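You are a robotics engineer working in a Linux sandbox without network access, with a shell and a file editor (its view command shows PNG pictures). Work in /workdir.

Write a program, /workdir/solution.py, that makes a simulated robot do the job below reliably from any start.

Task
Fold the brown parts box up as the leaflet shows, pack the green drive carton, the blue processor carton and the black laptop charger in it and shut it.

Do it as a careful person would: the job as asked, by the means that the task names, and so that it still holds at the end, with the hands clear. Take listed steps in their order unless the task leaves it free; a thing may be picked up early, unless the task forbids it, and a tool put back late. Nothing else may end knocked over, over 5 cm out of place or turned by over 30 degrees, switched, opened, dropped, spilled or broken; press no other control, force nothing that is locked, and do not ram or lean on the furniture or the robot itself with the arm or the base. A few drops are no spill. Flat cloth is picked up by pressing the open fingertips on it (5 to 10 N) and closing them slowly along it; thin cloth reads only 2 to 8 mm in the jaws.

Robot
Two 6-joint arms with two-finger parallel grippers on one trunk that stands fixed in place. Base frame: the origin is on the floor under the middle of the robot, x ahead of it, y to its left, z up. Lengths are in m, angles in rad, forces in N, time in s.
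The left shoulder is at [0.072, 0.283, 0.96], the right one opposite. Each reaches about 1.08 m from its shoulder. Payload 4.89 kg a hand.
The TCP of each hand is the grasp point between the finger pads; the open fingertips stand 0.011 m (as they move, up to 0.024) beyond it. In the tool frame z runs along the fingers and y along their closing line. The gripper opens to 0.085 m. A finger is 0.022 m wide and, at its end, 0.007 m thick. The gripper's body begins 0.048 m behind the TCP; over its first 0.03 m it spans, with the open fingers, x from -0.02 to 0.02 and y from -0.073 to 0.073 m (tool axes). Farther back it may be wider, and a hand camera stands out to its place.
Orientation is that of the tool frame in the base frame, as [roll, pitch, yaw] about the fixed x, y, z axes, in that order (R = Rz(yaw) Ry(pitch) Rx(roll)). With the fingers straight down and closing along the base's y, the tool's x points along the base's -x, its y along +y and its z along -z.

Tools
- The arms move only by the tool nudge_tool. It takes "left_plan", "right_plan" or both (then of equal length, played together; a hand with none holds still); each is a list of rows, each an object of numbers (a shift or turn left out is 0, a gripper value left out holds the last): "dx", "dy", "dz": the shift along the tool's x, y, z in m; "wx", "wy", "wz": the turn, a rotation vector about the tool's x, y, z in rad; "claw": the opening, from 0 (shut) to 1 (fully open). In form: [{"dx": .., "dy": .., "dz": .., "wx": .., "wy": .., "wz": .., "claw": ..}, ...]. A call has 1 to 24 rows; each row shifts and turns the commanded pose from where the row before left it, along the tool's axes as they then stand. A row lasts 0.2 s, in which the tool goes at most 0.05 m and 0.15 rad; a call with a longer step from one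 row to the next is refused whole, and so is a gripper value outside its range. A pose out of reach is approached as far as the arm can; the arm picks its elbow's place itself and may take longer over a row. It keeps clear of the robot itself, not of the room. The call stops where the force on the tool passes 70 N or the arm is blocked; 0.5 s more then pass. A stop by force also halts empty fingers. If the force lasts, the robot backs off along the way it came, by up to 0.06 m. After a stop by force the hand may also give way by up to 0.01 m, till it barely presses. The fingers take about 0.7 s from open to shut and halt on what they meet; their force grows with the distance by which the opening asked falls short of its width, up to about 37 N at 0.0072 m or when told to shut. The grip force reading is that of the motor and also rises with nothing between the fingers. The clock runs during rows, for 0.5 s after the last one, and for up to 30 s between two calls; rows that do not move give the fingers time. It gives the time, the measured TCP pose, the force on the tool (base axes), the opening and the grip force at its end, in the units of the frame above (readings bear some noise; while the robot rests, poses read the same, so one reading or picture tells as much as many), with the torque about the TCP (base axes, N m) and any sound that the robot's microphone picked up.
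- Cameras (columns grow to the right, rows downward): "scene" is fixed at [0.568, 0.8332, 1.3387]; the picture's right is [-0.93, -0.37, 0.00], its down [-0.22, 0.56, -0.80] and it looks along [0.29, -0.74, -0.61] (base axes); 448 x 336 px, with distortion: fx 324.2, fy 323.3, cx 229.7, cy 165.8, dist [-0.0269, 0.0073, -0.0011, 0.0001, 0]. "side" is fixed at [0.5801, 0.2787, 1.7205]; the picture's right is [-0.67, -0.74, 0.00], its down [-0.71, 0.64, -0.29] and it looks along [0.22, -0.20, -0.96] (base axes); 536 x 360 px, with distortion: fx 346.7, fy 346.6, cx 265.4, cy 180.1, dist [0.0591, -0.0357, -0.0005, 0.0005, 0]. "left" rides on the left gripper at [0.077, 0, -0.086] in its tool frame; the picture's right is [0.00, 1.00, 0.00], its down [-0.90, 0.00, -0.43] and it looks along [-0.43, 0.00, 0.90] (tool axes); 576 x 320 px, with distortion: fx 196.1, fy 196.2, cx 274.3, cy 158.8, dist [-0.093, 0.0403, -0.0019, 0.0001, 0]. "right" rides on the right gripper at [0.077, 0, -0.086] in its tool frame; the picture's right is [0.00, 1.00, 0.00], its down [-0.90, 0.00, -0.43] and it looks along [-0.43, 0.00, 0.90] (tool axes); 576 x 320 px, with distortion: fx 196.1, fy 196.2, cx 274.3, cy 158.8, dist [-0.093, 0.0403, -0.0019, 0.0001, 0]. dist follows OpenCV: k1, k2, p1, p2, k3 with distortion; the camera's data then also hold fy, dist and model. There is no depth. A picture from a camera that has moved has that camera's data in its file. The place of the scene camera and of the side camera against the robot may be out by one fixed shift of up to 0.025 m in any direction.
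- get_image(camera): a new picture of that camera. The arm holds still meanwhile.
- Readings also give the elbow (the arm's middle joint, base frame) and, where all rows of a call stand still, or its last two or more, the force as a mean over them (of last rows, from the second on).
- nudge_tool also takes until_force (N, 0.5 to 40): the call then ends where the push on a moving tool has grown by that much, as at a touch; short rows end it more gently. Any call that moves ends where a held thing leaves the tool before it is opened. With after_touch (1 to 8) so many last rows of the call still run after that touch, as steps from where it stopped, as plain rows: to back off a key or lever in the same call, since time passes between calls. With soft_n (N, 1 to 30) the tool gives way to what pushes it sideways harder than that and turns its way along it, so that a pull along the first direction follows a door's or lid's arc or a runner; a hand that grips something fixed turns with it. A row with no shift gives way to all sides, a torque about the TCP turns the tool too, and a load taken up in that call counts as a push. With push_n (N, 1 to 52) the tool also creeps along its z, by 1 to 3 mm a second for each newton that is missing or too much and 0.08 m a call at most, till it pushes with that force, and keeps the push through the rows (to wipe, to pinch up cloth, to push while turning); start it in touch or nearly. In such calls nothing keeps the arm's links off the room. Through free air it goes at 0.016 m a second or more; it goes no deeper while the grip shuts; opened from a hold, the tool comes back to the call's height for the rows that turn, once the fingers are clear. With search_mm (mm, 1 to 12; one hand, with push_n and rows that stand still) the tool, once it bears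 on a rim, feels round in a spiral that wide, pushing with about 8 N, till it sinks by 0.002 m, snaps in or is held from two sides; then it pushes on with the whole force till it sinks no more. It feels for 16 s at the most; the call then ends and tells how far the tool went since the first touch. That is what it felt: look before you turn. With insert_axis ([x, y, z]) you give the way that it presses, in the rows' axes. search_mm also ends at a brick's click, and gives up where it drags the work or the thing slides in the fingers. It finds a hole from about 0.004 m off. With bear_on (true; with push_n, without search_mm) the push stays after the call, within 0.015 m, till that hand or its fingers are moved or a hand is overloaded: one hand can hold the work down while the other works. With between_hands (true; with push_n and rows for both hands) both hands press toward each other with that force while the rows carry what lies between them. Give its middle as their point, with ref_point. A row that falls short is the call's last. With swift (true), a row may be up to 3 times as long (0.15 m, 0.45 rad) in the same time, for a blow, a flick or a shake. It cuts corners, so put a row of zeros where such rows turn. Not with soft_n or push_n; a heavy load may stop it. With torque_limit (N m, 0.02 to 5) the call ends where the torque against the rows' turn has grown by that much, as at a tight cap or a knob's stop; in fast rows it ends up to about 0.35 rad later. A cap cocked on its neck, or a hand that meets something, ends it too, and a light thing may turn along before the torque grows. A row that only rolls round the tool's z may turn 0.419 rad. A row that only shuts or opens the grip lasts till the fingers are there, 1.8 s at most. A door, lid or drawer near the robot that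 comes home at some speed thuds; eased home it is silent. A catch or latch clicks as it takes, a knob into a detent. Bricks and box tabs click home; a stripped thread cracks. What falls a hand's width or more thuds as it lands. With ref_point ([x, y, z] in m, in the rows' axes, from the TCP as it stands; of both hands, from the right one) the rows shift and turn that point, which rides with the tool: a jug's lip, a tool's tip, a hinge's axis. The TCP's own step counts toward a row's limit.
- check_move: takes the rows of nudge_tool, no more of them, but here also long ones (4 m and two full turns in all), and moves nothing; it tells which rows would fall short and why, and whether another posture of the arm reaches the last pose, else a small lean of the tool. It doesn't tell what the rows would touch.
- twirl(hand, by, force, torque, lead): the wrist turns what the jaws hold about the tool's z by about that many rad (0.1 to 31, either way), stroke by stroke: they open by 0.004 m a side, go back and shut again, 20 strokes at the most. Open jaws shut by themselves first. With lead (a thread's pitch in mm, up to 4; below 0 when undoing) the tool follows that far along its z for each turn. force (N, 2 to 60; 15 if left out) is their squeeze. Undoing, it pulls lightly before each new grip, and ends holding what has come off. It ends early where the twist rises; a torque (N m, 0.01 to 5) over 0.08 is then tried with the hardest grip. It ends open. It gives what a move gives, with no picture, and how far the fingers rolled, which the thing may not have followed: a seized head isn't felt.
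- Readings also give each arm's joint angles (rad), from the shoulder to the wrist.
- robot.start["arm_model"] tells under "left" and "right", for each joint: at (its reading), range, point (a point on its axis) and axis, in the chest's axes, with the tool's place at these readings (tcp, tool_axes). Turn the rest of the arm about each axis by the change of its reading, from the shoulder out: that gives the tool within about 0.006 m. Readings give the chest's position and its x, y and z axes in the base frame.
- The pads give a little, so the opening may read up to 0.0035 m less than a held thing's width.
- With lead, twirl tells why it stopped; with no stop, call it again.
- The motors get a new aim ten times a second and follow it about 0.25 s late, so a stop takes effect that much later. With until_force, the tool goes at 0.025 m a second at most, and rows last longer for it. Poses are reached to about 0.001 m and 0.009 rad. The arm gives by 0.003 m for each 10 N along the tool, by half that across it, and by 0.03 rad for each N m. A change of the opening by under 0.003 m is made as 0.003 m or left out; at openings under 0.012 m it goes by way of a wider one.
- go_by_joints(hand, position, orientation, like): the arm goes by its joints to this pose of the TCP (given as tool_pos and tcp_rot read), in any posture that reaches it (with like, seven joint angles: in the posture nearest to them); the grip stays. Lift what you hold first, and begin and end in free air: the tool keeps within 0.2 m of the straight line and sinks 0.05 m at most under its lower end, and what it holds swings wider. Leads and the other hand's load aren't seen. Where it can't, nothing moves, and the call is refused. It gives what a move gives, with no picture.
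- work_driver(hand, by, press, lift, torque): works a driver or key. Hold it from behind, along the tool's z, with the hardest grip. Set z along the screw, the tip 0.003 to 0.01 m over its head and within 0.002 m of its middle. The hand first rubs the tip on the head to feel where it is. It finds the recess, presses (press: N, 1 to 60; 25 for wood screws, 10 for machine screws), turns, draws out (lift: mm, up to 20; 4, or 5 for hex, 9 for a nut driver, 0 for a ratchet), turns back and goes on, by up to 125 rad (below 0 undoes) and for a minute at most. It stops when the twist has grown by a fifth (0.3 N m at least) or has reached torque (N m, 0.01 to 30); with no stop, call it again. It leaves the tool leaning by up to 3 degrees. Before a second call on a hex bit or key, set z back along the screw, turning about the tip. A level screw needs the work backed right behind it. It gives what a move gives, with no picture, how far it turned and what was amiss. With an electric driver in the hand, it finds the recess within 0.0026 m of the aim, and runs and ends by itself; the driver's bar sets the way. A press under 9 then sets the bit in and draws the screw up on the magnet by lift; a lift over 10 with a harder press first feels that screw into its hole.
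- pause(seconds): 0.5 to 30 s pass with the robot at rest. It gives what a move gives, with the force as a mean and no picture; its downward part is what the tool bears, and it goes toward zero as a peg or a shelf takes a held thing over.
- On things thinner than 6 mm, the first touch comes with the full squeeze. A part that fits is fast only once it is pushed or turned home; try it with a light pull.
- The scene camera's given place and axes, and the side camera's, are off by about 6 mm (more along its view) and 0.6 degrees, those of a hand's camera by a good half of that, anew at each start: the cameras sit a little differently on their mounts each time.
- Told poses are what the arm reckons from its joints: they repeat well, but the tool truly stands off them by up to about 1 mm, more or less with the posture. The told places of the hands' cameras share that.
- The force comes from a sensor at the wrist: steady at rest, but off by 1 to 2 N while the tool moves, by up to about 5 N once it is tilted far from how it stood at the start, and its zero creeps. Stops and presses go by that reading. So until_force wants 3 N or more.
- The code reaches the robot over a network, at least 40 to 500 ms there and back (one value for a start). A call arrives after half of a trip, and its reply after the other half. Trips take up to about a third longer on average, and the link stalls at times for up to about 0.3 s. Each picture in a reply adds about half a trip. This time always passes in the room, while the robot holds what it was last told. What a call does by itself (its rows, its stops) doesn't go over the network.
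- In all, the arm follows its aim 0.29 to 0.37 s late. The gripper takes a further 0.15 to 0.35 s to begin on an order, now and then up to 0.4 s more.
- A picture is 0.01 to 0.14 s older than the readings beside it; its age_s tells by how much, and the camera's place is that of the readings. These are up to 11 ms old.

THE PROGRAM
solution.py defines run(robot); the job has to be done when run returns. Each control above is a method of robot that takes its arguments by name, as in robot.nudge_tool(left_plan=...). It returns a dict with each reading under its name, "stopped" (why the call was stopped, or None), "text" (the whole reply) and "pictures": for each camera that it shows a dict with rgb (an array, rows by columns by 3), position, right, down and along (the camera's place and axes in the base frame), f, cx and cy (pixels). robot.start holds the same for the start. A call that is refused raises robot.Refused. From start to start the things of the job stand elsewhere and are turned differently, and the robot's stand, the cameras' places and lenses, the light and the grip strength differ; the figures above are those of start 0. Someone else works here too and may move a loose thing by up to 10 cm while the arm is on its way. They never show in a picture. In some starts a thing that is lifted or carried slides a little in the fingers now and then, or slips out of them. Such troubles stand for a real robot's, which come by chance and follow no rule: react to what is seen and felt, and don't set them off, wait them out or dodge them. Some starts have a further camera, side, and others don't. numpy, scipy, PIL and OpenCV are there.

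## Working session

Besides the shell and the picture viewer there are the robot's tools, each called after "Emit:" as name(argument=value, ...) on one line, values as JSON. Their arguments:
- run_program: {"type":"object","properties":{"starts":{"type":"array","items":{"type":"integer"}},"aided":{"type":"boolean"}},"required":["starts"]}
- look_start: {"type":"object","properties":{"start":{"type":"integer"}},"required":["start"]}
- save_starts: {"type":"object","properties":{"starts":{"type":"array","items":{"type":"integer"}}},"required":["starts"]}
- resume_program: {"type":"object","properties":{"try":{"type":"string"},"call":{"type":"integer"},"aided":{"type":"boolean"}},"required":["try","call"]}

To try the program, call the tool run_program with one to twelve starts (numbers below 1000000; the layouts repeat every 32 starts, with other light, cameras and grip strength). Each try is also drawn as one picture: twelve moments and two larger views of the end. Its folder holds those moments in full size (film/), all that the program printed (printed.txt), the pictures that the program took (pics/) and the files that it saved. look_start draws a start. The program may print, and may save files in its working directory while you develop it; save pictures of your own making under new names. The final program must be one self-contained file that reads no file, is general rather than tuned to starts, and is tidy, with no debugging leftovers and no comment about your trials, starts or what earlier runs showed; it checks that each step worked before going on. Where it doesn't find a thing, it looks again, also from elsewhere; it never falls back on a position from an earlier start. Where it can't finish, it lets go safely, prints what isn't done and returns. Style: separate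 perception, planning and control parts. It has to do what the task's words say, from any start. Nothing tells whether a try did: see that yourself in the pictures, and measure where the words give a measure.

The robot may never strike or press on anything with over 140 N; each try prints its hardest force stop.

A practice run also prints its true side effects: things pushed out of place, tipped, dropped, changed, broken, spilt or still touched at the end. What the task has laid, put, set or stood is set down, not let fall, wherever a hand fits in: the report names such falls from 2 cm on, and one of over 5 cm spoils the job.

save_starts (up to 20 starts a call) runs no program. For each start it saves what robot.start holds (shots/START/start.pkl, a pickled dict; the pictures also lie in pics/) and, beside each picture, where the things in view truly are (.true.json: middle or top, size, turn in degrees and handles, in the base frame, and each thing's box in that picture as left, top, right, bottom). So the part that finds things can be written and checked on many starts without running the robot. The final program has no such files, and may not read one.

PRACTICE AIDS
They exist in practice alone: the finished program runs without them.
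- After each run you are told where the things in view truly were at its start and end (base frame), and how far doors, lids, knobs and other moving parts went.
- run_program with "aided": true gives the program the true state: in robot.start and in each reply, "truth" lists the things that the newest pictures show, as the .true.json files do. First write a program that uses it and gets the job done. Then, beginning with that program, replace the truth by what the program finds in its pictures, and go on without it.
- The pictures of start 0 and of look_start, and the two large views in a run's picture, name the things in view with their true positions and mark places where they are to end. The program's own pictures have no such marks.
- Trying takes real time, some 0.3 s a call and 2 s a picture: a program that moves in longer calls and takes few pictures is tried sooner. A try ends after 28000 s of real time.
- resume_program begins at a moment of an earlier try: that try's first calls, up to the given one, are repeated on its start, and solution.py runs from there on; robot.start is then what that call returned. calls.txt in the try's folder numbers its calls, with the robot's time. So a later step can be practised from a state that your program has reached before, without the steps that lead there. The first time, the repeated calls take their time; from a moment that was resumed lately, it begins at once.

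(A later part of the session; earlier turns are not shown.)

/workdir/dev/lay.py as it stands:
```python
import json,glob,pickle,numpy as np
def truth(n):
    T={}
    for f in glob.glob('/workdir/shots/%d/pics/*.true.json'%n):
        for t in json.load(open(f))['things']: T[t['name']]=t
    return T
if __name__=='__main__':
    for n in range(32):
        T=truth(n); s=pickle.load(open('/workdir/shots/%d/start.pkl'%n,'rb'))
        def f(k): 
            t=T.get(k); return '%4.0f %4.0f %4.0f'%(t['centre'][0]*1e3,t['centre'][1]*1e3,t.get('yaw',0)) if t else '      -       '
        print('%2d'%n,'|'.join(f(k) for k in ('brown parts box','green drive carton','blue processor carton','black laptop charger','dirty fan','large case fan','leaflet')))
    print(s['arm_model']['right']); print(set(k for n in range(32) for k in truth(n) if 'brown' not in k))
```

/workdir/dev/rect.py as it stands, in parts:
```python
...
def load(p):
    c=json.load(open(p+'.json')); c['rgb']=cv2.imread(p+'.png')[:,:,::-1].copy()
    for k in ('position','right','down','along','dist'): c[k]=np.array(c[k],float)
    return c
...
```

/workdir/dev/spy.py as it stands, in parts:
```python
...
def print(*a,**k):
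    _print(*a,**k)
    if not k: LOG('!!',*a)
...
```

```bash
cd /workdir && cat runs/029_start9/log.txt; cat dev/last dev/show.py dev/off.py
```

```text
== 12 raise the back wall (t=0) bench [580.2 -219.4 740.1 -0.1] box [639.1 110.9 740.1 -0.0]
#147 hold_tray:227 L[-0.2 200.1 220.3]g85.2 R[-0.3 -4.7 22.5] Ls=90 Rs=90 Lfe=90 Rfe=90 Lbe=97 Rbe=92 fw=90 wt=80 iw=99 bw=-0 lid=0 box[-1 -1 2 0 0] green[127 -240 9 -117 0] blue[7 -257 10 -104 0] black[280 -238 13 103 0] 
#148 hold_tray:227 R[-0.3 -4.8 8.0] 
#149 hold_tray:227 R[-0.4 -4.7 6.6][0.0 -1.7 34.1] 
#150 raise_back:333 L[-114.6 110.2 -23.0][4.3 1.4 -0.2] Lw=0 
#151 raise_back:334 L[-81.7 110.6 -23.7][-6.7 1.0 -0.1] bw=3 
#152 raise_back:335 L[-80.9 110.6 -7.3][-4.0 1.9 -12.5] bw=30 Lw=-3 box[1 0 2 -1 0] 
#153 raise_back:336 L[-80.7 102.2 15.1][-2.8 4.4 -5.2] bw=73 Lw=-1 
#154 raise_back:337 L[-81.5 90.4 29.6][-6.8 10.3 -14.8] bw=88 Lw=-10 box[-0 -2 5 -1 3] 
#155 raise_back:338  
#156 raise_back:339 L[-79.9 111.4 -8.0] bw=38 Lw=-1 box[1 -2 1 -1 0] 
#157 raise_back:340 L[-149.6 111.3 -7.9] 
#158 inspect:85 L[-148.8 110.4 125.0] 
#159 look_from:51 L[-0.5 200.4 220.5][-4.3 -2.0 0.5]g85.2 flap=0 
   fit moved [1.6 -2.7 -1.3] true [-0.7 0.8 0.3] sup 0.77/302 ns=92 fs=90 fbe=88 nbe=88 ffe=88 nfe=88 front=91 top=80 inner=99 back=34 0.2s
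   looks back 34 OK [-6813 -6804 -2411 -8106 -18112 -21192 -20952 -20808 -20720 -20605 -20238 -19301 -17593]
== 13 fold the lid's near wing (t=393) bench [580.2 -219.4 740.1 -0.1] box [640.7 108.2 740.1 -1.3]
#161 fold_lid_edge:344 L[-6.4 203.1 220.1]g85.2 R[-4.1 -2.5 95.2] box[-1 1 1 0 0] 
#162 fold_lid_edge:344 R[0.5 160.0 21.3][0.1 0.7 1.2] bw=33 lid=-4 Rw=0 box[-1 11 39 0 29] 
#163 fold_lid_edge:344 R[0.1 160.1 7.6] 
#164 fold_lid_edge:344 R[0.4 160.0 3.5][-2.0 -7.8 44.7] lid=0 box[-1 14 43 0 33] 
#165 bend:196 L[-146.1 229.6 -9.7] 
#166 bite:171 L[-142.3 231.2 -13.3][-20.3 2.1 0.5] Lw=-6 
#167 bite:172 L[-142.3 231.2 -12.8][-11.4 1.7 0.3] 
#168 bend:204 L[-116.5 230.7 23.4][-4.9 1.0 1.7] Lw=68 
#169 bend:208 L[-73.4 230.3 19.7][-3.1 -0.6 2.3] Lw=147 
#170 bend:215  
#171 bend:217 L[-126.2 229.7 78.9] Lw=88 
#172 inspect:85 L[-126.3 230.0 124.5] 
#173 look_from:51 L[0.4 200.1 221.2]g84.8 
   fit moved [-0.8 2.3 -0.1] true [-0.3 11.5 0.4] sup 0.67/358 ns=72 fs=74 fbe=88 nbe=88 ffe=88 nfe=88 front=114 top=80 inner=99 back=-0 nw=90 0.3s
   looks near wing 90 OK [-959 -1077 -1101 -1001 -755 -396 -5 10 56 61 75 87 98]
== 14 fold the lid's far wing (t=440) bench [580.2 -219.4 740.1 -0.1] box [640.0 110.5 740.1 -1.4]
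#175 bend:196 L[145.5 229.7 4.9] box[-0 11 43 0 33] 
#176 bite:171 L[139.7 230.0 -0.2][11.1 1.2 2.7] 
#177 bite:172 L[139.6 230.0 -0.1][17.4 -0.4 3.2] 
#178 prise:183 L[131.2 230.6 25.0][16.7 1.5 6.1] Rw=36 
#179 prise:186 L[145.9 230.2 1.5] Rw=13 
#180 bend:203 L[137.6 230.0 0.8][11.9 -0.1 1.6] 
#181 bend:204 L[115.5 229.9 27.5][5.1 -0.6 1.7] Rw=65 
#182 bend:208 L[70.7 229.6 21.2][2.0 0.3 3.1] Rw=144 
#183 bend:215  
#184 bend:217 L[124.0 230.2 79.3] Rw=86 
#185 inspect:85 L[123.8 229.6 124.6] 
#186 look_from:51 L[0.0 200.4 220.2]g85.2 
   fit moved [0.6 0.8 0.5] true [-0.8 11.7 -0.0] sup 0.68/349 ns=68 fs=72 fbe=88 nbe=88 ffe=88 nfe=88 front=112 top=80 inner=99 back=-0 nw=90 fw=86 0.4s
   looks far wing 86 OK [-931 -1050 -1065 -955 -718 -353 110 -340 -360 -367 -377 -390 -405]
== 15 fold the lid's flap (t=482) bench [580.2 -219.4 740.1 -0.1] box [640.6 111.3 740.1 -1.0]
#188 fold_lid_edge:344 R[-0.8 160.0 86.4][0.0 -0.2 -1.2] bw=35 lid=-3 box[-3 -2 1 -0 0] 
#189 fold_lid_edge:344 R[0.0 185.5 21.3] bw=33 box[-3 9 39 -0 30] 
#190 fold_lid_edge:344 R[0.1 184.2 7.4] 
#191 fold_lid_edge:344 R[0.2 184.4 3.5][-0.3 -5.6 44.3] lid=0 box[-3 11 43 -0 33] 
#192 bend:196 L[0.0 330.4 6.2] 
#193 bite:171 L[0.4 323.1 -0.0][-0.5 12.0 6.7] 
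#194 bite:172 L[0.4 323.0 0.1][-1.9 17.2 6.7] 
#195 prise:183 L[0.2 315.5 24.3][-3.1 20.1 7.8] flap=35 
#196 prise:186 L[-0.2 328.7 1.0] flap=12 
#197 bend:203 L[0.6 321.9 0.1][0.7 13.1 1.4] 
#198 bend:204 L[0.7 297.8 26.0][0.9 3.6 0.1] flap=68 
#199 bend:208 L[0.7 248.2 8.8][-0.0 1.2 2.2] flap=169 
#200 bend:215  
#201 bend:217 L[0.2 307.0 78.3] flap=102 
#202 inspect:85 L[0.4 307.0 125.6] 
#203 look_from:51 L[0.2 201.2 219.6]g85.2 
   fit moved [-1.4 -1.1 0.0] true [-1.4 11.8 -0.0] sup 0.66/393 ns=66 fs=78 fbe=88 nbe=88 ffe=88 nfe=88 front=93 top=80 inner=99 back=-0 nw=90 fw=87 flap=176 0.4s
!! Trying again, as the flap hasn't stayed folded.
#205 let_go:46 R[-0.2 189.0 113.8] bw=35 lid=-3 box[-1 -1 1 -0 0] 
#206 fold_lid_edge:344 R[0.1 185.0 21.6] bw=32 box[-1 9 39 -0 30] 
#207 fold_lid_edge:344 R[-0.3 184.7 7.4] 
#208 fold_lid_edge:344 R[-0.2 184.6 3.2][-0.0 -5.5 44.1] lid=0 box[-1 12 43 -0 33] 
#209 bend:196 L[0.6 329.5 5.0] 
#210 bite:171 L[0.5 319.8 -0.1][0.4 3.8 4.5] 
#211 bite:172 L[1.1 314.7 -0.1][-0.3 3.6 4.3] 
#212 bite:172 L[0.8 310.7 -0.2][-0.1 3.9 4.5] 
!! STOPPED at 15 fold the lid's flap : the fingertip doesn't find the edge of the flap
#213 let_go:46 L[0.5 309.3 122.6] 
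#214 let_go:46 R[-2.8 187.5 114.0] bw=35 lid=-3 box[-2 -1 1 -0 0] 
#!/bin/bash
cd /workdir; d=$(ls -d runs/* | tail -1); echo $d; cat $d/log.txt; tail -5 $d/printed.txt 2>/dev/null
import sys,cv2,glob,numpy as np
d=sorted(glob.glob('/workdir/runs/%s*'%(sys.argv[1] if sys.argv[1]!='-' else '')))[-1]
sc=float(sys.argv[2]); cols=int(sys.argv[3])
fs=[f for a in sys.argv[4:] for f in sorted(glob.glob(d+'/pics/'+a+'*.png'))] or [f for f in sorted(glob.glob(d+'/pics/*.png')) if '/000_' not in f]
W,H=int(576*sc),int(340*sc); ims=[]
for f in fs:
    im=cv2.imread(f); k=min(W/im.shape[1],H/im.shape[0]); im=cv2.resize(im,None,fx=k,fy=k,interpolation=cv2.INTER_CUBIC)
    c=np.zeros((H,W,3),np.uint8); c[:min(H,im.shape[0]),:min(W,im.shape[1])]=im[:H,:W]; cv2.putText(c,f.split('/')[-1][:-4],(4,16),0,.55,(0,0,255),2); ims.append(c)
while len(ims)%cols: ims.append(np.zeros((H,W,3),np.uint8))
cv2.imwrite('/workdir/tmp/a.png',np.vstack([np.hstack(ims[i:i+cols]) for i in range(0,len(ims),cols)]))
import sys,json,glob,time; sys.path.insert(0,'/workdir/dev')
from lay import truth
exec(''.join(open(f).read() for f in sorted(glob.glob('/workdir/dev/src/*.py'))))
np.set_printoptions(precision=1,suppress=True,linewidth=200)
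def load_views(d,mounts=None):
    d=d if '/' in d else 'runs/'+d
    L=json.load(open(d+'/looks.json')); out={}
    fs=[f[:-4] for f in sorted(glob.glob(d+'/pics/*.png')) if '/000_' not in f][-len(L):]
    for (n,l),p in zip(L.items(),fs):
        assert p.endswith(l['side']); c=json.load(open(p+'.json')); c['rgb']=cv2.imread(p+'.png')[:,:,::-1].copy()
        v=View(c,mounts[l['side']] if mounts else np.array(l['mount']),np.array(l['tcp']),np.array(l['turn']),l['gap']); v.side=l['side']; v.n=int(n); out[int(n)]=v
    return out
def classes(v):
    im=np.zeros(v.shape+(3,),np.uint8)+60
    for k,c in dict(bench=(255,255,255),card=(40,120,200),green=(0,255,0),blue=(255,0,0),black=(0,0,0)).items(): im[v.colours[k]]=c
    im[v.free<.5]=(90,0,90); return im
def raw(v): return v.picture['rgb'][:,:,::-1].copy()
def sheet(ims,cols,sc=1,name='tmp/a.png'):
    ims=[cv2.resize(i,None,fx=sc,fy=sc,interpolation=cv2.INTER_AREA if sc<1 else cv2.INTER_CUBIC) for i in ims]
    while len(ims)%cols: ims.append(ims[0]*0)
    cv2.imwrite(name,np.vstack([np.hstack(ims[i:i+cols]) for i in range(0,len(ims),cols)]))
```

```bash
cd /workdir && ls runs/029_start9 runs/029_start9/film runs/029_start9/pics; cat dev/lay.py; ls tmp | head -50; cat start0/pics/000_side.true.json 2>/dev/null | head -5; ls start0 start0/pics
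```

```text
runs/029_start9:
calls.txt
film
film.png
fits.json
log.txt
looks.json
pics
printed.txt
solution.py
states.json

runs/029_start9/film:
00_0s.png
01_25s.png
02_51s.png
03_69s.png
04_109s.png
05_149s.png
06_187s.png
07_238s.png
08_304s.png
09_360s.png
10_456s.png
11_551s.png

runs/029_start9/pics:
181_right.json
181_right.png
196_left.json
196_left.png
212_left.json
212_left.png
227_left.json
227_left.png
245_left.json
245_left.png
import json,glob,pickle,numpy as np
def truth(n):
    T={}
    for f in glob.glob('/workdir/shots/%d/pics/*.true.json'%n):
        for t in json.load(open(f))['things']: T[t['name']]=t
    return T
if __name__=='__main__':
    for n in range(32):
        T=truth(n); s=pickle.load(open('/workdir/shots/%d/start.pkl'%n,'rb'))
        def f(k): 
            t=T.get(k); return '%4.0f %4.0f %4.0f'%(t['centre'][0]*1e3,t['centre'][1]*1e3,t.get('yaw',0)) if t else '      -       '
        print('%2d'%n,'|'.join(f(k) for k in ('brown parts box','green drive carton','blue processor carton','black laptop charger','dirty fan','large case fan','leaflet')))
    print(s['arm_model']['right']); print(set(k for n in range(32) for k in truth(n) if 'brown' not in k))
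a.png
all0.png
all1.png
b.png
left.png
right.png
scene.png
side.png
start0:
pics

start0/pics:
000_left.json
000_left.png
000_right.json
000_right.png
000_scene.json
000_scene.png
000_side.json
000_side.png
```

```bash
cd /workdir && python3 - <<'E'
import json
d=json.load(open('shots/9/pics/000_scene.true.json')) if __import__('os').path.exists('shots/9/pics/000_scene.true.json') else None
import glob
print(glob.glob('shots/9/*')+glob.glob('shots/9/pics/*'))
for t in (d if isinstance(d,list) else d.get('things',d)):
    print(t)
E
```

```text
['shots/9/start.pkl', 'shots/9/pics', 'shots/9/pics/000_scene.png', 'shots/9/pics/000_left.json', 'shots/9/pics/000_left.png', 'shots/9/pics/000_side.true.json', 'shots/9/pics/000_scene.json', 'shots/9/pics/000_scene.true.json', 'shots/9/pics/000_right.true.json', 'shots/9/pics/000_right.png', 'shots/9/pics/000_left.true.json', 'shots/9/pics/000_side.json', 'shots/9/pics/000_right.json', 'shots/9/pics/000_side.png']
{'name': 'brown parts box', 'centre': [0.754, 0.135, 0.741], 'size': [0.183, 0.153, 0.003], 'yaw': 5.0, 'tilt': 0, 'foot_top_z': [0.74, 0.743], 'box': [199, 178, 279, 244]}
{'name': 'green drive carton', 'centre': [0.766, -0.129, 0.749], 'size': [0.1, 0.04, 0.018], 'yaw': -117.0, 'tilt': 0, 'foot_top_z': [0.74, 0.758], 'box': [190, 136, 203, 163]}
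{'name': 'brown parts box inside', 'top': [0.754, 0.137, 0.743], 'size': [0.156, 0.116], 'yaw': 5.0}
{'name': 'blue processor carton', 'centre': [0.646, -0.146, 0.75], 'size': [0.055, 0.055, 0.02], 'yaw': -104.0, 'tilt': 0, 'foot_top_z': [0.74, 0.76], 'box': [216, 123, 236, 142]}
{'name': 'black laptop charger', 'centre': [0.919, -0.127, 0.753], 'size': [0.072, 0.044, 0.026], 'yaw': 103.0, 'tilt': 0, 'foot_top_z': [0.74, 0.766], 'box': [141, 154, 165, 178]}
{'name': 'brown parts box lid', 'centre': [0.739, 0.334, 0.741], 'moves': 'turns', 'axis': [1.0, 0.08, 0.0], 'pivot': [0.744, 0.263, 0.741], 'now': 0.0, 'shut_open': [90.0, 0.0], 'box': [238, 227, 320, 300]}
{'name': 'brown parts box lid flap', 'centre': [0.731, 0.426, 0.741], 'handles': [[0.73, 0.44, 0.741]], 'moves': 'turns', 'axis': [1.0, 0.08, 0.0], 'pivot': [0.733, 0.405, 0.741], 'now': 0.0, 'shut_open': [90.0, 0.0], 'box': [270, 267, 325, 311]}
{'name': 'brown parts box left lid wing', 'centre': [0.632, 0.329, 0.741], 'handles': [[0.616, 0.339, 0.741]], 'moves': 'turns', 'axis': [-0.08, 1.0, 0.0], 'pivot': [0.652, 0.327, 0.741], 'now': 0.0, 'shut_open': [90.0, 0.0], 'box': [290, 228, 327, 264]}
{'name': 'large fan rotor', 'centre': [0.91, -0.38, 0.961], 'moves': 'turns', 'axis': [0.0, 0.0, 1.0], 'pivot': [0.91, -0.38, 0.957], 'now': 0.0, 'shut_open': [0.0, 360.0], 'box': [97, 55, 133, 77]}
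{'name': 'large case fan', 'centre': [0.91, -0.38, 0.96], 'size': [0.12, 0.12, 0.025], 'yaw': -90.0, 'tilt': 0, 'foot_top_z': [0.948, 0.973], 'box': [90, 49, 141, 89]}
{'name': 'brown parts box back wall', 'centre': [0.746, 0.237, 0.741], 'moves': 'turns', 'axis': [1.0, 0.08, 0.0], 'pivot': [0.748, 0.212, 0.741], 'now': -0.0, 'shut_open': [90.0, 0.0], 'box': [226, 214, 290, 259]}
{'name': 'brown parts box right lid wing', 'centre': [0.844, 0.346, 0.741], 'handles': [[0.859, 0.359, 0.741]], 'moves': 'turns', 'axis': [0.08, -1.0, 0.0], 'pivot': [0.825, 0.341, 0.741], 'now': 0.0, 'shut_open': [90.0, 0.0], 'box': [235, 260, 266, 302]}
{'name': 'brown parts box left back ear', 'centre': [0.63, 0.228, 0.741], 'handles': [[0.638, 0.25, 0.741]], 'moves': 'turns', 'axis': [1.0, 0.08, 0.0], 'pivot': [0.631, 0.199, 0.741], 'now': 0.0, 'shut_open': [90.0, 0.0], 'box': [280, 206, 301, 227]}
{'name': 'dirty fan', 'centre': [0.66, 0.56, 0.752], 'size': [0.06, 0.06, 0.025], 'yaw': -90.0, 'tilt': 0, 'foot_top_z': [0.74, 0.765], 'box': [336, 302, 371, 337]}
{'name': 'brown parts box right back ear', 'centre': [0.863, 0.246, 0.741], 'handles': [[0.857, 0.268, 0.741]], 'moves': 'turns', 'axis': [1.0, 0.08, 0.0], 'pivot': [0.866, 0.218, 0.741], 'now': 0.0, 'shut_open': [90.0, 0.0], 'box': [211, 244, 236, 267]}
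{'name': 'small fan rotor', 'centre': [0.91, -0.52, 0.961], 'moves': 'turns', 'axis': [0.0, 0.0, 1.0], 'pivot': [0.91, -0.52, 0.957], 'now': 0.0, 'shut_open': [0.0, 360.0], 'box': [90, 35, 112, 47]}
```

View /workdir/runs/029_start9/film.png

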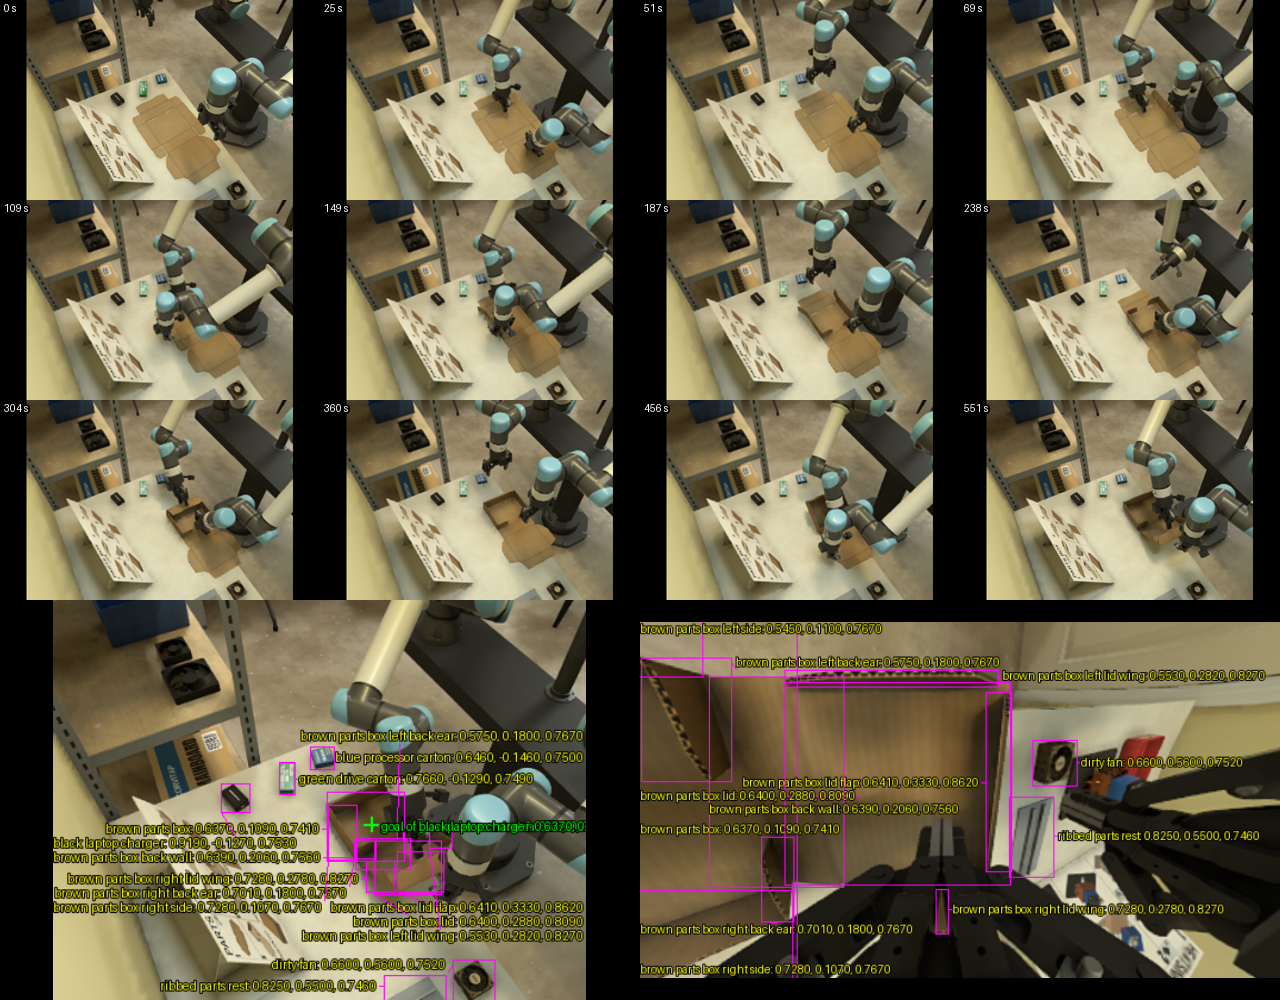

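```bash
cd /workdir && python3 dev/lay.py | head -32; cat dev/t_survey2.py; grep -n "def \|^[A-Z]" dev/xlib.py | head -80
```

```text
 0  796  176   11| 782 -114  107| 646 -115   23| 927 -143 -114| 660  560  -90| 910 -380  -90|      -       
 1  744  273  -20| 823  -26   39| 633   35  -87| 950  -28  105|      -       |      -       |      -       
 2  726  157   21| 800 -111   85| 644  -78 -178| 923  -61    0|      -       | 910 -380  -90|      -       
 3  710  208   10| 714  -51  -19| 657 -142   90| 844  -49    5| 660  610  -90| 910 -330  -90|      -       
 4  762  123   16| 718 -146   74| 632 -133   86| 902 -141 -174| 660  560  -90|      -       |      -       
 5  770  124 -157| 811 -252   66| 674 -224  155| 956 -229   14|      -       | 910 -480  -90|      -       
 6  832  158  -12| 858  -91  109| 676    3   85| 747  -88  -23|      -       | 960 -330  -90|      -       
 7  744  159   32| 773 -107  114| 661 -112 -100| 871 -137  171|      -       | 910 -380  -90|      -       
 8  759   95    4| 734 -165  125| 622 -131  -50| 900 -135   53|      -       | 910 -380  -90|      -       
 9  754  135    5| 766 -129 -117| 646 -146 -104| 919 -127  103| 660  560  -90| 910 -380  -90|      -       
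10  802   76  -23| 795 -145  165| 683 -146 -179| 922 -133  -71|      -       | 960 -380  -90|      -       
11  789  175   26| 812  -62   23| 642 -138 -156| 929  -95   86| 660  560  -90|      -       |      -       
12  732  151   -3| 796 -120 -140| 662 -150  156| 909 -170  -19| 660  560  -90| 910 -380  -90|      -       
13  770  171  -38| 912  -74  -28| 672  -25  -38| 706 -123  149| 710  610  -90| 960 -330  -90|      -       
14  803  161    6| 856 -132 -117| 647 -114   74| 959  -30 -175| 660  560  -90| 910 -380  -90|      -       
15  789  116   12| 808 -161   83| 728 -162   92| 924 -169  103|      -       |      -       |      -       
16  819  166    8| 723 -124  -11| 714  -35   77| 899  -94  152| 660  560  -90|      -       |      -       
17  727  163   30| 617 -140  107| 712 -175   -3| 890 -151   95|      -       | 910 -380  -90|      -       
18  778  172  -31| 780 -154 -140| 660  -46 -159| 962  -59  168|      -       | 910 -380  -90|      -       
19  778  209  -22| 941   29   91| 745 -108  172| 928  -93  -56|      -       |      -       |      -       
20  764  114   17| 689 -139  159| 908  -82   29| 904 -159    3|      -       | 910 -380  -90|      -       
21  793  161   19| 781 -126  -12| 660 -139  172| 935 -133  -94|      -       |      -       |      -       
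22  798   18    9| 859 -237   29| 740 -237  -58| 968 -248   83| 710  460  -90|      -       |      -       
23  763   67   -1| 858 -207 -179| 742 -229  -64| 962 -168    4| 710  460  -90|      -       |      -       
24  775  159  -19| 765 -142  -22| 653  -59 -117| 906 -122 -112| 660  560  -90| 910 -380  -90|      -       
25  796  127   25| 966 -112  -86| 753 -178  -54| 884 -171  -21| 660  510  -90| 910 -430  -90|      -       
26  765  128  -13| 825 -148  141| 699 -105   30| 995 -103  -61|      -       | 960 -380  -90|      -       
27  753  123   -5| 817 -144   25| 704 -148   47| 941  -98   26| 660  560  -90| 910 -380  -90|      -       
28  766  150   49| 832 -100  173| 659 -111  -19| 933 -162 -111| 660  560  -90| 910 -380  -90|      -       
29  765   91  -18| 774 -182  -33| 668 -144 -174| 945 -206  -17| 710  510  -90|      -       |      -       
30  792  103   -1| 836 -160   72| 716 -152   17| 962  -99   86|      -       | 960 -380  -90|      -       
31  779  168   17| 717  -64  -25| 670 -154    5| 886 -142  -15|      -       | 910 -380  -90|      -       
exec(open('dev/off.py').read())
import pickle
ims=[]
for d in sys.argv[1:]:
    n=int(d.split('start')[1]); T=truth(n%32); t0=time.time()
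    mounts={h:np.zeros(6) for h in SIDES}
    V=list(load_views(d,mounts).values())[:4]; wide,close=V[:2],V[2:]
    def err(f,k,per=360):
        t=T[k]; return '   none        ' if f is None else '%5.1f%5.1f%5.1f'%(f.x-t['centre'][0]*1e3,f.y-t['centre'][1]*1e3,wrap(f.yaw-t['yaw'],per))
    bench=find_bench(wide,740.); a=find_blank(wide,bench); b=find_blank(close,bench)
    fr=calibrate([(a.frame,wide),(b.frame,close)],mounts); bench=fit_bench(V,bench)
    th={t:find_thing(V,t,bench,(0,460),(0,420)) for t in THINGS}
    B='brown parts box'
    print(n,np.array(bench)[[0,1,3]],'raw',err(a.frame,B),err(b.frame,B),'cal',err(fr[0],B),err(fr[1],B),'sup %.2f'%support(fit_box(close,fr[1],{}))[0],*['|'+err(f,t.name,90 if t.colour=='blue' else 180) for t,f in th.items()],'%.1fs'%(time.time()-t0))
    print('    mounts',*[np.r_[m[:3],np.degrees(m[3:])*10] for m in mounts.values()])
    c=Clearance(V,bench,fr[1],{t:f for t,f in th.items() if f}); im=cv2.cvtColor(np.uint8(np.clip(c.distance*3+60,0,255)),cv2.COLOR_GRAY2BGR); im=cv2.resize(im,None,fx=2,fy=2)
    t0=time.time(); goal=folding_place(c,bench); stops=plan_slide(c,bench.place_of(fr[1]),goal); print('    fold',goal,'pack',packing_place(c,bench),'stops',stops.round().tolist(),'%.1fs'%(time.time()-t0))
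    for k,s in enumerate(stops):
        for p in PANELS.values(): cv2.polylines(im,[np.int32(2*c.pixels(placed(np.array(p.corners,float),s)))],True,(0,0,255) if k==0 else (0,160,0) if k==len(stops)-1 else (255,100,0))
    ims.append(im[80:])
sheet(ims,3)
4:TIP=0.024
5:def rv(v): return Rot.from_rotvec(v).as_matrix()
6:def Rz(d): return rv([0,0,np.radians(d)])
7:def Ry(d): return rv([0,np.radians(d),0])
8:def Rx(d): return rv([np.radians(d),0,0])
9:DOWN=np.diag([-1.,1,-1])
10:def ori(yaw=0,tilt=0,az=0):
13:A={'left side':'Ls','right side':'Rs','left front ear':'Lfe','right front ear':'Rfe','left back ear':'Lbe','right back ear':'Rbe','front wall':'fw','wall top':'wt','inner wall':'iw','back wall':'bw','lid':'lid','lid flap':'flap','left lid wing':'Lw','right lid wing':'Rw'}
15:    def __init__(s,robot,n0=0):
20:    def upd(s,r):
24:    def setbox(s):
26:    def meas(s,h):
28:    def W(s,p,R,tip=TIP):
31:    def tip(s,h,tip=TIP):
33:    def F(s,h): return s.B.T@np.array(s.r[h+'_contact_force'])
34:    def log(s,tag=''):
39:        def ch(k,v,tol):
53:    def pic(s,cam):
55:    def go(s,left=None,right=None,step=0.04,turn=0.14,tag='',wait=0,meas=False,**kw):
84:    def pause(s,t,tag='pause'):
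86:    def hold(s,h,p,R,n=35,back=(-4,0,0)):
90:    def unhold(s,h,up=70):
92:    def fold(s,h,hinge,out,L,R,half,top,bias,pre=5.5,first=38,name=None,r=None):
95:        def arc(a,pre,dz=0):
106:        def over(a):
110:    def G(s,p,R,g): return (np.array(p,float),R,g/85.,0.024-0.013*(g/85.)**3)
111:    def ear(s,h,sx,sy,R,hold=4,gf=9):
112:        def P(u,v,g,z=18): return s.G([sx*(94.5-u),sy*(73.1+v),z],R,g)
124:    def rebox(s):
127:Z=np.array([0,0,1.])
128:def d2(a): a=np.radians(a); return np.array([0,-np.cos(a),np.sin(a)])
129:def sync(x,*hs):
131:def drag(x,goal,yaw=0,yl=200,yr=-30):
139:def fold2(x,h,hinge,out,L,R,top,deep=False,pre=5.5,first=38,n1=6,bias=-2.5,hold=15,half=11,r=None):
141:    def arc(a,pre,dz=0):
154:    def over(a):
156:    def now():
167:def ear2(s,h,sx,sy,R,hold=0,gf=12):
168:    def P(u,v,g,z=18): return s.G([sx*(91.5-u),sy*(73.1+v),z],R,g)
180:def raise_front(x,h='right'):
182:    def P(fw,wt,iw,g,xx=-74,s=32):
194:def roll_over(x):
196:    def E(p): return x.G(np.array(p)-[0,8,0],V,0)
206:def pliers(x):
207:    def P(dl,r=33,extra=0,dy=0,dz=0):
219:def pinch_front(x):
224:def raise_back(x,h='left'):
226:    def P(a,g,xx=-78,s=138):
239:def u2(a): a=np.radians(a); return np.array([0,np.cos(a),np.sin(a)])
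240:def lidpt(b,l,r): return np.array([0,76.5,1.5])+51*u2(b)+r*u2(b+l)-1.5*u2(b+l+90)
241:def fing(pt,lean,depth=0,xx=0):
246:def pack(x,name,w,closing,goal,zt,short=1.5):
255:    def H(p,R,g=w-short): q=x.G(p,R,w); return (q[0],q[1],g/85,q[3])
```

```bash
cd /workdir && for r in 024 025 026; do echo == $r; ls runs/${r}*; sed -n '/^def run/,$p' runs/${r}*/solution.py; tail -45 runs/${r}*/log.txt | cut -c1-200; done
```

```text
== 024
calls.txt
film
film.png
log.txt
pics
printed.txt
solution.py
def run(robot):
    x=X(robot,145); x.c=np.array([0.638,0.161,0.74]); x.B=Rz(2); x.pic('scene'); x.log()
    RH=ori(90,22,-90)
    x.go(right=([0,0,120],RH,0)); sync(x,'right')
    x.hold('right',[0,-5,8],RH)
    x.go(left=[([0,292,80],ori(-90),0),([0,290,4],ori(-90),0)])
    x.go(left=[([0,290,-1],ori(-90),0),([0,283,-1.2],ori(-90),0),([0,279,-2],ori(-90),0)],step=0.003,tag='pre')
    def arc(a,pre,depth): return fing(np.array([0,127.5,1.5])+(144.5-pre)*u2(a),0,depth)
    x.go(left=[arc(a,4,3) for a in np.linspace(0,32,7)[1:]],tag='lift')
    x.go(left=[([0,285,70],ori(-90),0),([0,292,50],ori(-90),0),([0,292,6],ori(-90),0)],tag='back')
    x.go(left=fing(lidpt(0,9,142),0,18),step=0.004,tag='bite')
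    for seg in ([(0,15,141,5,18),(3,20,141,12,18),(10,22,141,20,18),(20,22,142,28,18)],[(30,22,142,30,16),(42,22,142,30,12),(52,24,135,30,0)],[(58,24,110,30,0),(62,24,80,30,0),(68,22,50,30,0)],[(76,20,25,28,0),(84,20,15,24,0)],[(92,20,12,20,0)]):
        x.go(left=[fing(lidpt(b,l,r),le,d) for b,l,r,le,d in seg],step=0.012,tag='sweep')
    x.pic('scene'); x.pause(10)
    x.go(left=[fing(lidpt(b,l,r),le,d) for b,l,r,le,d in ((70,15,20,30,0),(55,15,40,40,0))]+[([0,200,70],ori(-90,40,90),0),([0,260,130],ori(-90,10,90),0)],step=0.012,tag='rel')
    x.unhold('right',120); x.pic('scene'); x.log()
#146 L[1.5 308.1 79.6][-0.1 -0.4 0.3] R[-0.3 187.5 100.8][-1.5 2.3 -0.2] Ls=90 Rs=90 Lbe=88 Rbe=89 bw=-0 lid=0 flap=102 Lw=86 Rw=87 box0 0 2 2 0 
#147 R[0.8 -0.5 120.0][-0.8 1.7 -0.1] Lfe=90 fw=90 wt=80 iw=99 
over#148 R[0.7 -5.1 8.4][-0.7 2.0 0.0] 
bear#149 R[0.2 -5.3 6.4][-0.7 -0.7 35.2] 
#150 L[0.2 289.2 4.6][-0.2 0.0 0.7] 
pre#151 L[-0.0 282.9 -0.1][-3.3 11.5 3.7] 
lift#152 L[0.2 261.1 74.9][-0.9 9.6 4.0] lid=32 flap=106 
back#153 L[0.5 292.3 6.2][-0.2 0.3 0.4] lid=6 flap=102 
bite#154 L[0.1 282.2 5.6][-1.0 10.2 1.5] 
sweep#155 L[-0.5 232.2 92.2][0.0 1.3 -2.1] bw=15 lid=29 
sweep#156 L[-1.4 151.8 167.2][-0.1 1.3 -1.7] bw=48 
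sweep#157 L[-0.4 107.2 94.0][0.2 2.7 0.0] bw=66 lid=26 
sweep#158 L[0.1 90.0 63.0][-0.1 2.1 0.7] Lbe=89 bw=84 lid=20 
sweep#159 L[-0.8 82.8 61.9][-0.2 5.1 2.3] bw=90 lid=21 
pause#161  
rel#162 L[-0.3 260.4 130.7][-0.6 0.0 -0.4] Lbe=88 bw=45 lid=13 
unhold#163 R[-1.9 -4.3 107.6][-0.7 1.8 -0.3] 
#164  
== 025
calls.txt
film
film.png
log.txt
pics
printed.txt
solution.py
def run(robot):
    x=X(robot,164); x.c=np.array([0.638,0.161,0.74]); x.B=Rz(2); x.pic('scene'); x.log()
    x.go(left=([-20,330,170],ori(-90,10,90),0))
    pack(x,'green drive carton',40,0,(-44,2),4)
    pack(x,'blue processor carton',55,0,(35,28),5)
    pack(x,'black laptop charger',72,90,(28,-27),7,short=4)
    RH=ori(90,30,-90)
    x.go(right=([0,-83,130],RH,0)); sync(x,'right')
    x.hold('right',[0,-83,54],RH,n=20,back=(0,0,0))
    x.go(left=[([0,290,175],ori(-90,30,90),0),fing(lidpt(45,13,142)+[0,20,0],30,14)])
    for seg in ([(45,13,142,30,14),(55,20,142,30,10)],[(65,22,130,30,0),(75,26,105,28,0)],[(85,34,90,25,0),(90,45,90,20,0)],[(90,55,100,18,0)],[(90,62,106,16,0)],[(90,69,112,15,0)],[(90,75,118,15,0)],[(90,81,122,15,0)],[(90,86,124,15,0)],[(90,90,125,15,0)]):
        x.go(left=[fing(lidpt(b,l,r),le,d) for b,l,r,le,d in seg],step=0.008,tag='sweep')
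    x.pic('scene'); x.pause(5)
    x.unhold('left',100); x.unhold('right',100); x.pause(10); x.pic('scene'); x.pic('right'); x.log()
up#179 R[-44.1 1.8 105.4][-0.6 0.7 -0.6]g47.5 
green drive carton [-47.    1.6  12. ] -89.0 0
#181 R[-2.7 -307.1 105.3][-1.0 0.9 0.0]g77.5 
#183 R[-2.4 -306.9 25.5][-1.3 1.3 -0.5]g77.5 
down#184 R[-2.8 -307.1 1.8][-1.0 1.3 -0.3]g77.5 
grip#185 R[-2.8 -307.0 1.8][-1.0 1.2 -0.5]g53.6 
lift#186 R[-3.0 -307.0 96.4][-0.7 1.0 -0.2]g53.6 
pause#187  
carry#188 R[34.3 28.1 96.7][-0.9 0.7 -0.1]g53.6 
lower#190 R[35.2 28.3 20.0][-0.6 1.0 0.0]g53.6 
set#191 R[35.0 28.6 4.8][-0.7 0.6 0.7]g53.6 
open#192 R[35.0 28.7 5.8][-0.9 0.9 0.3]g62.8 
up#193 R[34.7 28.2 105.0][-0.9 1.0 -0.3]g62.8 
blue processor carton [  36.6 -242.4   10. ] -102.0 0
#195 R[197.3 -190.9 104.7][-1.2 0.5 0.1]g85.2 the right forearm leant on something, up to 29 N stops so far: 1 stopped in row 10 (right hand): the
#197 R[204.7 -199.8 97.6][-1.2 1.2 0.4]g85.2 the right forearm leant on something, up to 21 N stops so far: 2 stopped in row 3 (right hand): the 
down#198 R[205.8 -190.1 94.9][-0.7 0.7 -0.3]g85.2 the right forearm leant on something, up to 73 N hardest press of base, trunk or arm so far: 71 N st
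grip#199 R[211.8 -199.0 86.0][-0.6 0.9 -0.4]g68.4 the right forearm leant on something, up to 29 N hardest press of base, trunk or arm so far: 71 N st
lift#200 R[211.7 -189.3 86.2][-0.6 0.9 0.0]g68.4 the right forearm leant on something, up to 73 N hardest press of base, trunk or arm so far: 72 N st
pause#201  hardest press of base, trunk or arm so far: 72 N stops so far: 5
carry#202 R[28.1 -26.2 93.9][-0.8 0.9 -0.3]g68.4 hardest press of base, trunk or arm so far: 72 N stops so far: 5
lower#204 R[27.9 -27.0 17.5][-0.5 1.6 0.5]g68.4 hardest press of base, trunk or arm so far: 72 N stops so far: 5
set#205 R[28.0 -27.2 2.1][-1.0 0.9 0.3]g68.4 hardest press of base, trunk or arm so far: 72 N stops so far: 5
open#206 R[28.0 -26.9 3.1][-1.2 0.7 0.4]g79.2 hardest press of base, trunk or arm so far: 72 N stops so far: 5
up#207 R[28.2 -26.7 101.9][-0.7 0.5 0.1]g79.2 hardest press of base, trunk or arm so far: 72 N stops so far: 5
black laptop charger [ 270.8 -297.6   13. ] 103.0 0
#209 R[-0.5 -82.9 130.1][-0.7 2.1 0.6] hardest press of base, trunk or arm so far: 72 N stops so far: 5
over#210 R[0.2 -82.4 54.3][-1.0 1.9 0.3] hardest press of base, trunk or arm so far: 72 N stops so far: 5
bear#211 R[0.5 -82.3 50.2][-3.4 0.7 19.4] hardest press of base, trunk or arm so far: 72 N stops so far: 5
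#212 L[-0.3 211.9 140.2][0.0 0.4 -0.9] hardest press of base, trunk or arm so far: 72 N stops so far: 5
sweep#213 L[-0.2 148.7 165.7][-0.1 0.9 -1.3] bw=60 lid=14 hardest press of base, trunk or arm so far: 72 N stops so far: 5
sweep#214 L[0.1 80.6 149.4][0.0 1.4 -0.7] bw=80 lid=19 hardest press of base, trunk or arm so far: 72 N stops so far: 5
sweep#215 L[0.1 24.8 113.9][0.1 2.6 0.1] Lbe=90 fw=90 bw=90 lid=43 Lw=87 hardest press of base, trunk or arm so far: 72 N stops so far: 5
sweep#216 L[0.5 5.8 108.2][-0.2 1.7 -0.3] lid=54 Lw=88 Rw=88 hardest press of base, trunk or arm so far: 72 N stops so far: 5
sweep#217 L[0.6 -5.6 101.7][0.0 1.4 0.7] lid=60 hardest press of base, trunk or arm so far: 72 N stops so far: 5
sweep#218 L[-0.2 -17.3 91.9][0.4 1.5 0.7] lid=68 hardest press of base, trunk or arm so far: 72 N stops so far: 5
sweep#219 L[0.0 -26.5 82.7][-0.2 1.4 0.8] lid=74 hardest press of base, trunk or arm so far: 72 N stops so far: 5
sweep#220 L[0.2 -33.1 70.9][-0.6 1.3 0.8] lid=81 hardest press of base, trunk or arm so far: 72 N stops so far: 5
sweep#221 L[0.2 -36.6 60.4][0.5 1.0 1.1] lid=87 hardest press of base, trunk or arm so far: 72 N stops so far: 5
sweep#222 L[0.4 -38.2 51.9][0.2 0.7 0.8] lid=92 hardest press of base, trunk or arm so far: 72 N stops so far: 5
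pause#224  hardest press of base, trunk or arm so far: 72 N stops so far: 5
unhold#225 L[0.7 -38.0 151.5][-0.3 0.2 -0.5] bw=87 lid=86 hardest press of base, trunk or arm so far: 72 N stops so far: 5
unhold#226 R[1.0 -81.5 139.4][-0.5 2.0 -0.5] fw=90 hardest press of base, trunk or arm so far: 72 N stops so far: 5
pause#227  hardest press of base, trunk or arm so far: 72 N stops so far: 5
#229  hardest press of base, trunk or arm so far: 72 N stops so far: 5
== 026
calls.txt
film
film.png
log.txt
pics
printed.txt
solution.py
def run(robot):
    x=X(robot,222); x.c=np.array([0.636,0.160,0.74]); x.B=Rz(2); x.pic('scene'); x.log()
    open('log.txt','a').write(robot.start['text'][-300:]+'\n')
    def L(y,z,le=15): return ([0,y,z],ori(-90,le,90),0)
    def T(tag):
        x.r=robot.pause(seconds=0.6); x.upd(x.r); b=x.T
        open('log.txt','a').write('%s tip %s F %s bw %.1f lid %.1f flap %.1f wing %.1f %s\n'%(tag,x.tip('left'),np.round(x.r['left_mean force'],2).tolist(),b['back wall']['now'],b['lid']['now'],b['lid flap']['now'],b['right lid wing']['now'],[l for l in x.r['text'].split('\n') if 'heard' in l]))
    for z in (55,58,61,64,67,70,74,80,64,58,52,48,45,42):
        x.go(left=L(-38,z),step=0.003); T(z)
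    x.pause(30)
    for z in (50,58,66,80):
        x.go(left=L(-38,z),step=0.003); T(z)
    x.pause(20); T('end')
right_elbow: [0.3319, -0.311, 1.2682]
left joints allow a turn about the tool's z of: [1.571, -4.363]
chest position: [-0.0005, -0.0002, 0.96]
chest axes: [[1.0, 0.0, 0.0005], [0.0, 1.0, 0.0001], [-0.0005, -0.0001, 1.0]]
hardest press of base, trunk or arm so far: 72 N
stops so far: 5
#224 L[0.2 -37.5 54.5][0.1 0.4 0.0] lid=91 
55 tip [  0.2 -37.5  54.6] F [0.04, 0.32, 0.14] bw 90.3 lid 90.7 flap 101.1 wing 88.0 []
#226 L[-0.2 -37.7 57.5][-0.3 0.4 -0.1] Lbe=90 lid=90 
58 tip [ -0.1 -37.7  57.7] F [-0.29, 0.22, 0.02] bw 89.9 lid 89.5 flap 101.1 wing 88.0 []
#228 L[0.1 -38.3 60.4][0.0 0.2 -0.7] bw=90 
61 tip [  0.2 -38.3  60.4] F [-0.04, 0.21, -0.64] bw 88.8 lid 89.4 flap 101.1 wing 88.0 []
#230 L[0.0 -37.6 63.3][-0.3 0.2 -0.5] bw=88 
64 tip [ -0.3 -37.8  63.3] F [-0.25, 0.2, -0.57] bw 88.0 lid 89.2 flap 101.1 wing 88.0 []
#232 L[0.1 -38.3 66.0][-0.2 0.2 -0.4] 
67 tip [  0.5 -37.7  66.4] F [-0.04, 0.49, -0.52] bw 87.6 lid 89.0 flap 101.1 wing 88.0 []
#234 L[-0.1 -37.5 68.7][0.0 0.1 -0.7] 
70 tip [ -0.1 -37.5  68.7] F [-0.27, 0.04, -0.6] bw 87.4 lid 88.9 flap 101.1 wing 88.0 []
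#236 L[-0.3 -38.1 73.2][-0.5 0.4 -0.6] bw=87 
74 tip [ -0.3 -38.1  73.1] F [-0.33, 0.42, -0.71] bw 87.2 lid 88.9 flap 101.1 wing 88.0 []
#238 L[0.3 -38.1 79.6][0.2 0.4 -0.3] 
80 tip [  0.  -38.1  78.5] F [-0.04, 0.16, -0.42] bw 87.2 lid 88.7 flap 101.1 wing 88.0 []
#240 L[-0.3 -38.0 63.9][0.0 0.4 0.8] 
64 tip [ -0.3 -38.   63.8] F [0.18, 0.26, 0.77] bw 87.2 lid 88.9 flap 101.1 wing 88.0 []
#242 L[0.2 -37.8 57.3][0.2 -0.0 0.6] lid=92 
58 tip [ -0.1 -38.   57.2] F [0.08, 0.44, 0.54] bw 87.5 lid 92.1 flap 101.1 wing 88.0 []
#244 L[-0.1 -37.8 51.8][-0.0 -0.1 0.6] lid=95 
52 tip [ -0.3 -37.7  51.7] F [0.12, 0.15, 0.35] bw 87.9 lid 94.7 flap 101.1 wing 88.0 []
#246 L[-0.2 -38.2 50.2][-2.3 -0.8 7.4] bw=88 
48 tip [ -0.2 -38.1  50.1] F [-2.4, -0.96, 7.73] bw 88.2 lid 94.8 flap 101.3 wing 88.0 []
#248 L[-0.0 -38.1 50.0][-3.8 -1.4 12.5] 
45 tip [ -0.  -38.1  49.9] F [-3.53, -1.17, 12.48] bw 88.2 lid 94.9 flap 101.7 wing 88.0 []
#250 L[-0.1 -38.6 49.7][-5.4 -1.9 19.4] flap=103 
42 tip [ -0.2 -38.6  49.8] F [-5.27, -1.58, 19.61] bw 88.8 lid 94.4 flap 103.0 wing 88.0 []
pause#252 flap=104 
#253 L[0.8 -38.2 50.4][0.7 0.3 2.3] 
50 tip [  0.8 -38.2  50.4] F [0.37, 0.52, 2.26] bw 88.7 lid 94.5 flap 103.3 wing 88.0 []
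#255 L[0.2 -37.2 57.6][-0.4 0.1 -0.7] lid=92 flap=101 
58 tip [  0.3 -37.1  57.8] F [-0.13, 0.19, -0.51] bw 87.5 lid 91.7 flap 101.2 wing 88.0 []
#257 L[0.2 -38.0 65.4][-0.2 0.5 -0.6] 
66 tip [  0.2 -38.   65.3] F [-0.28, 0.44, -0.76] bw 87.4 lid 91.1 flap 101.2 wing 88.0 []
#259 L[0.1 -38.0 79.9][-0.2 0.2 -0.5] lid=91 
80 tip [  0.1 -38.   79.9] F [-0.11, 0.22, -0.41] bw 87.4 lid 90.5 flap 101.2 wing 88.0 []
pause#261 bw=87 lid=89 
end tip [  0.1 -38.   79.9] F [-0.07, 0.15, -0.4] bw 87.2 lid 89.0 flap 101.2 wing 88.0 []
```

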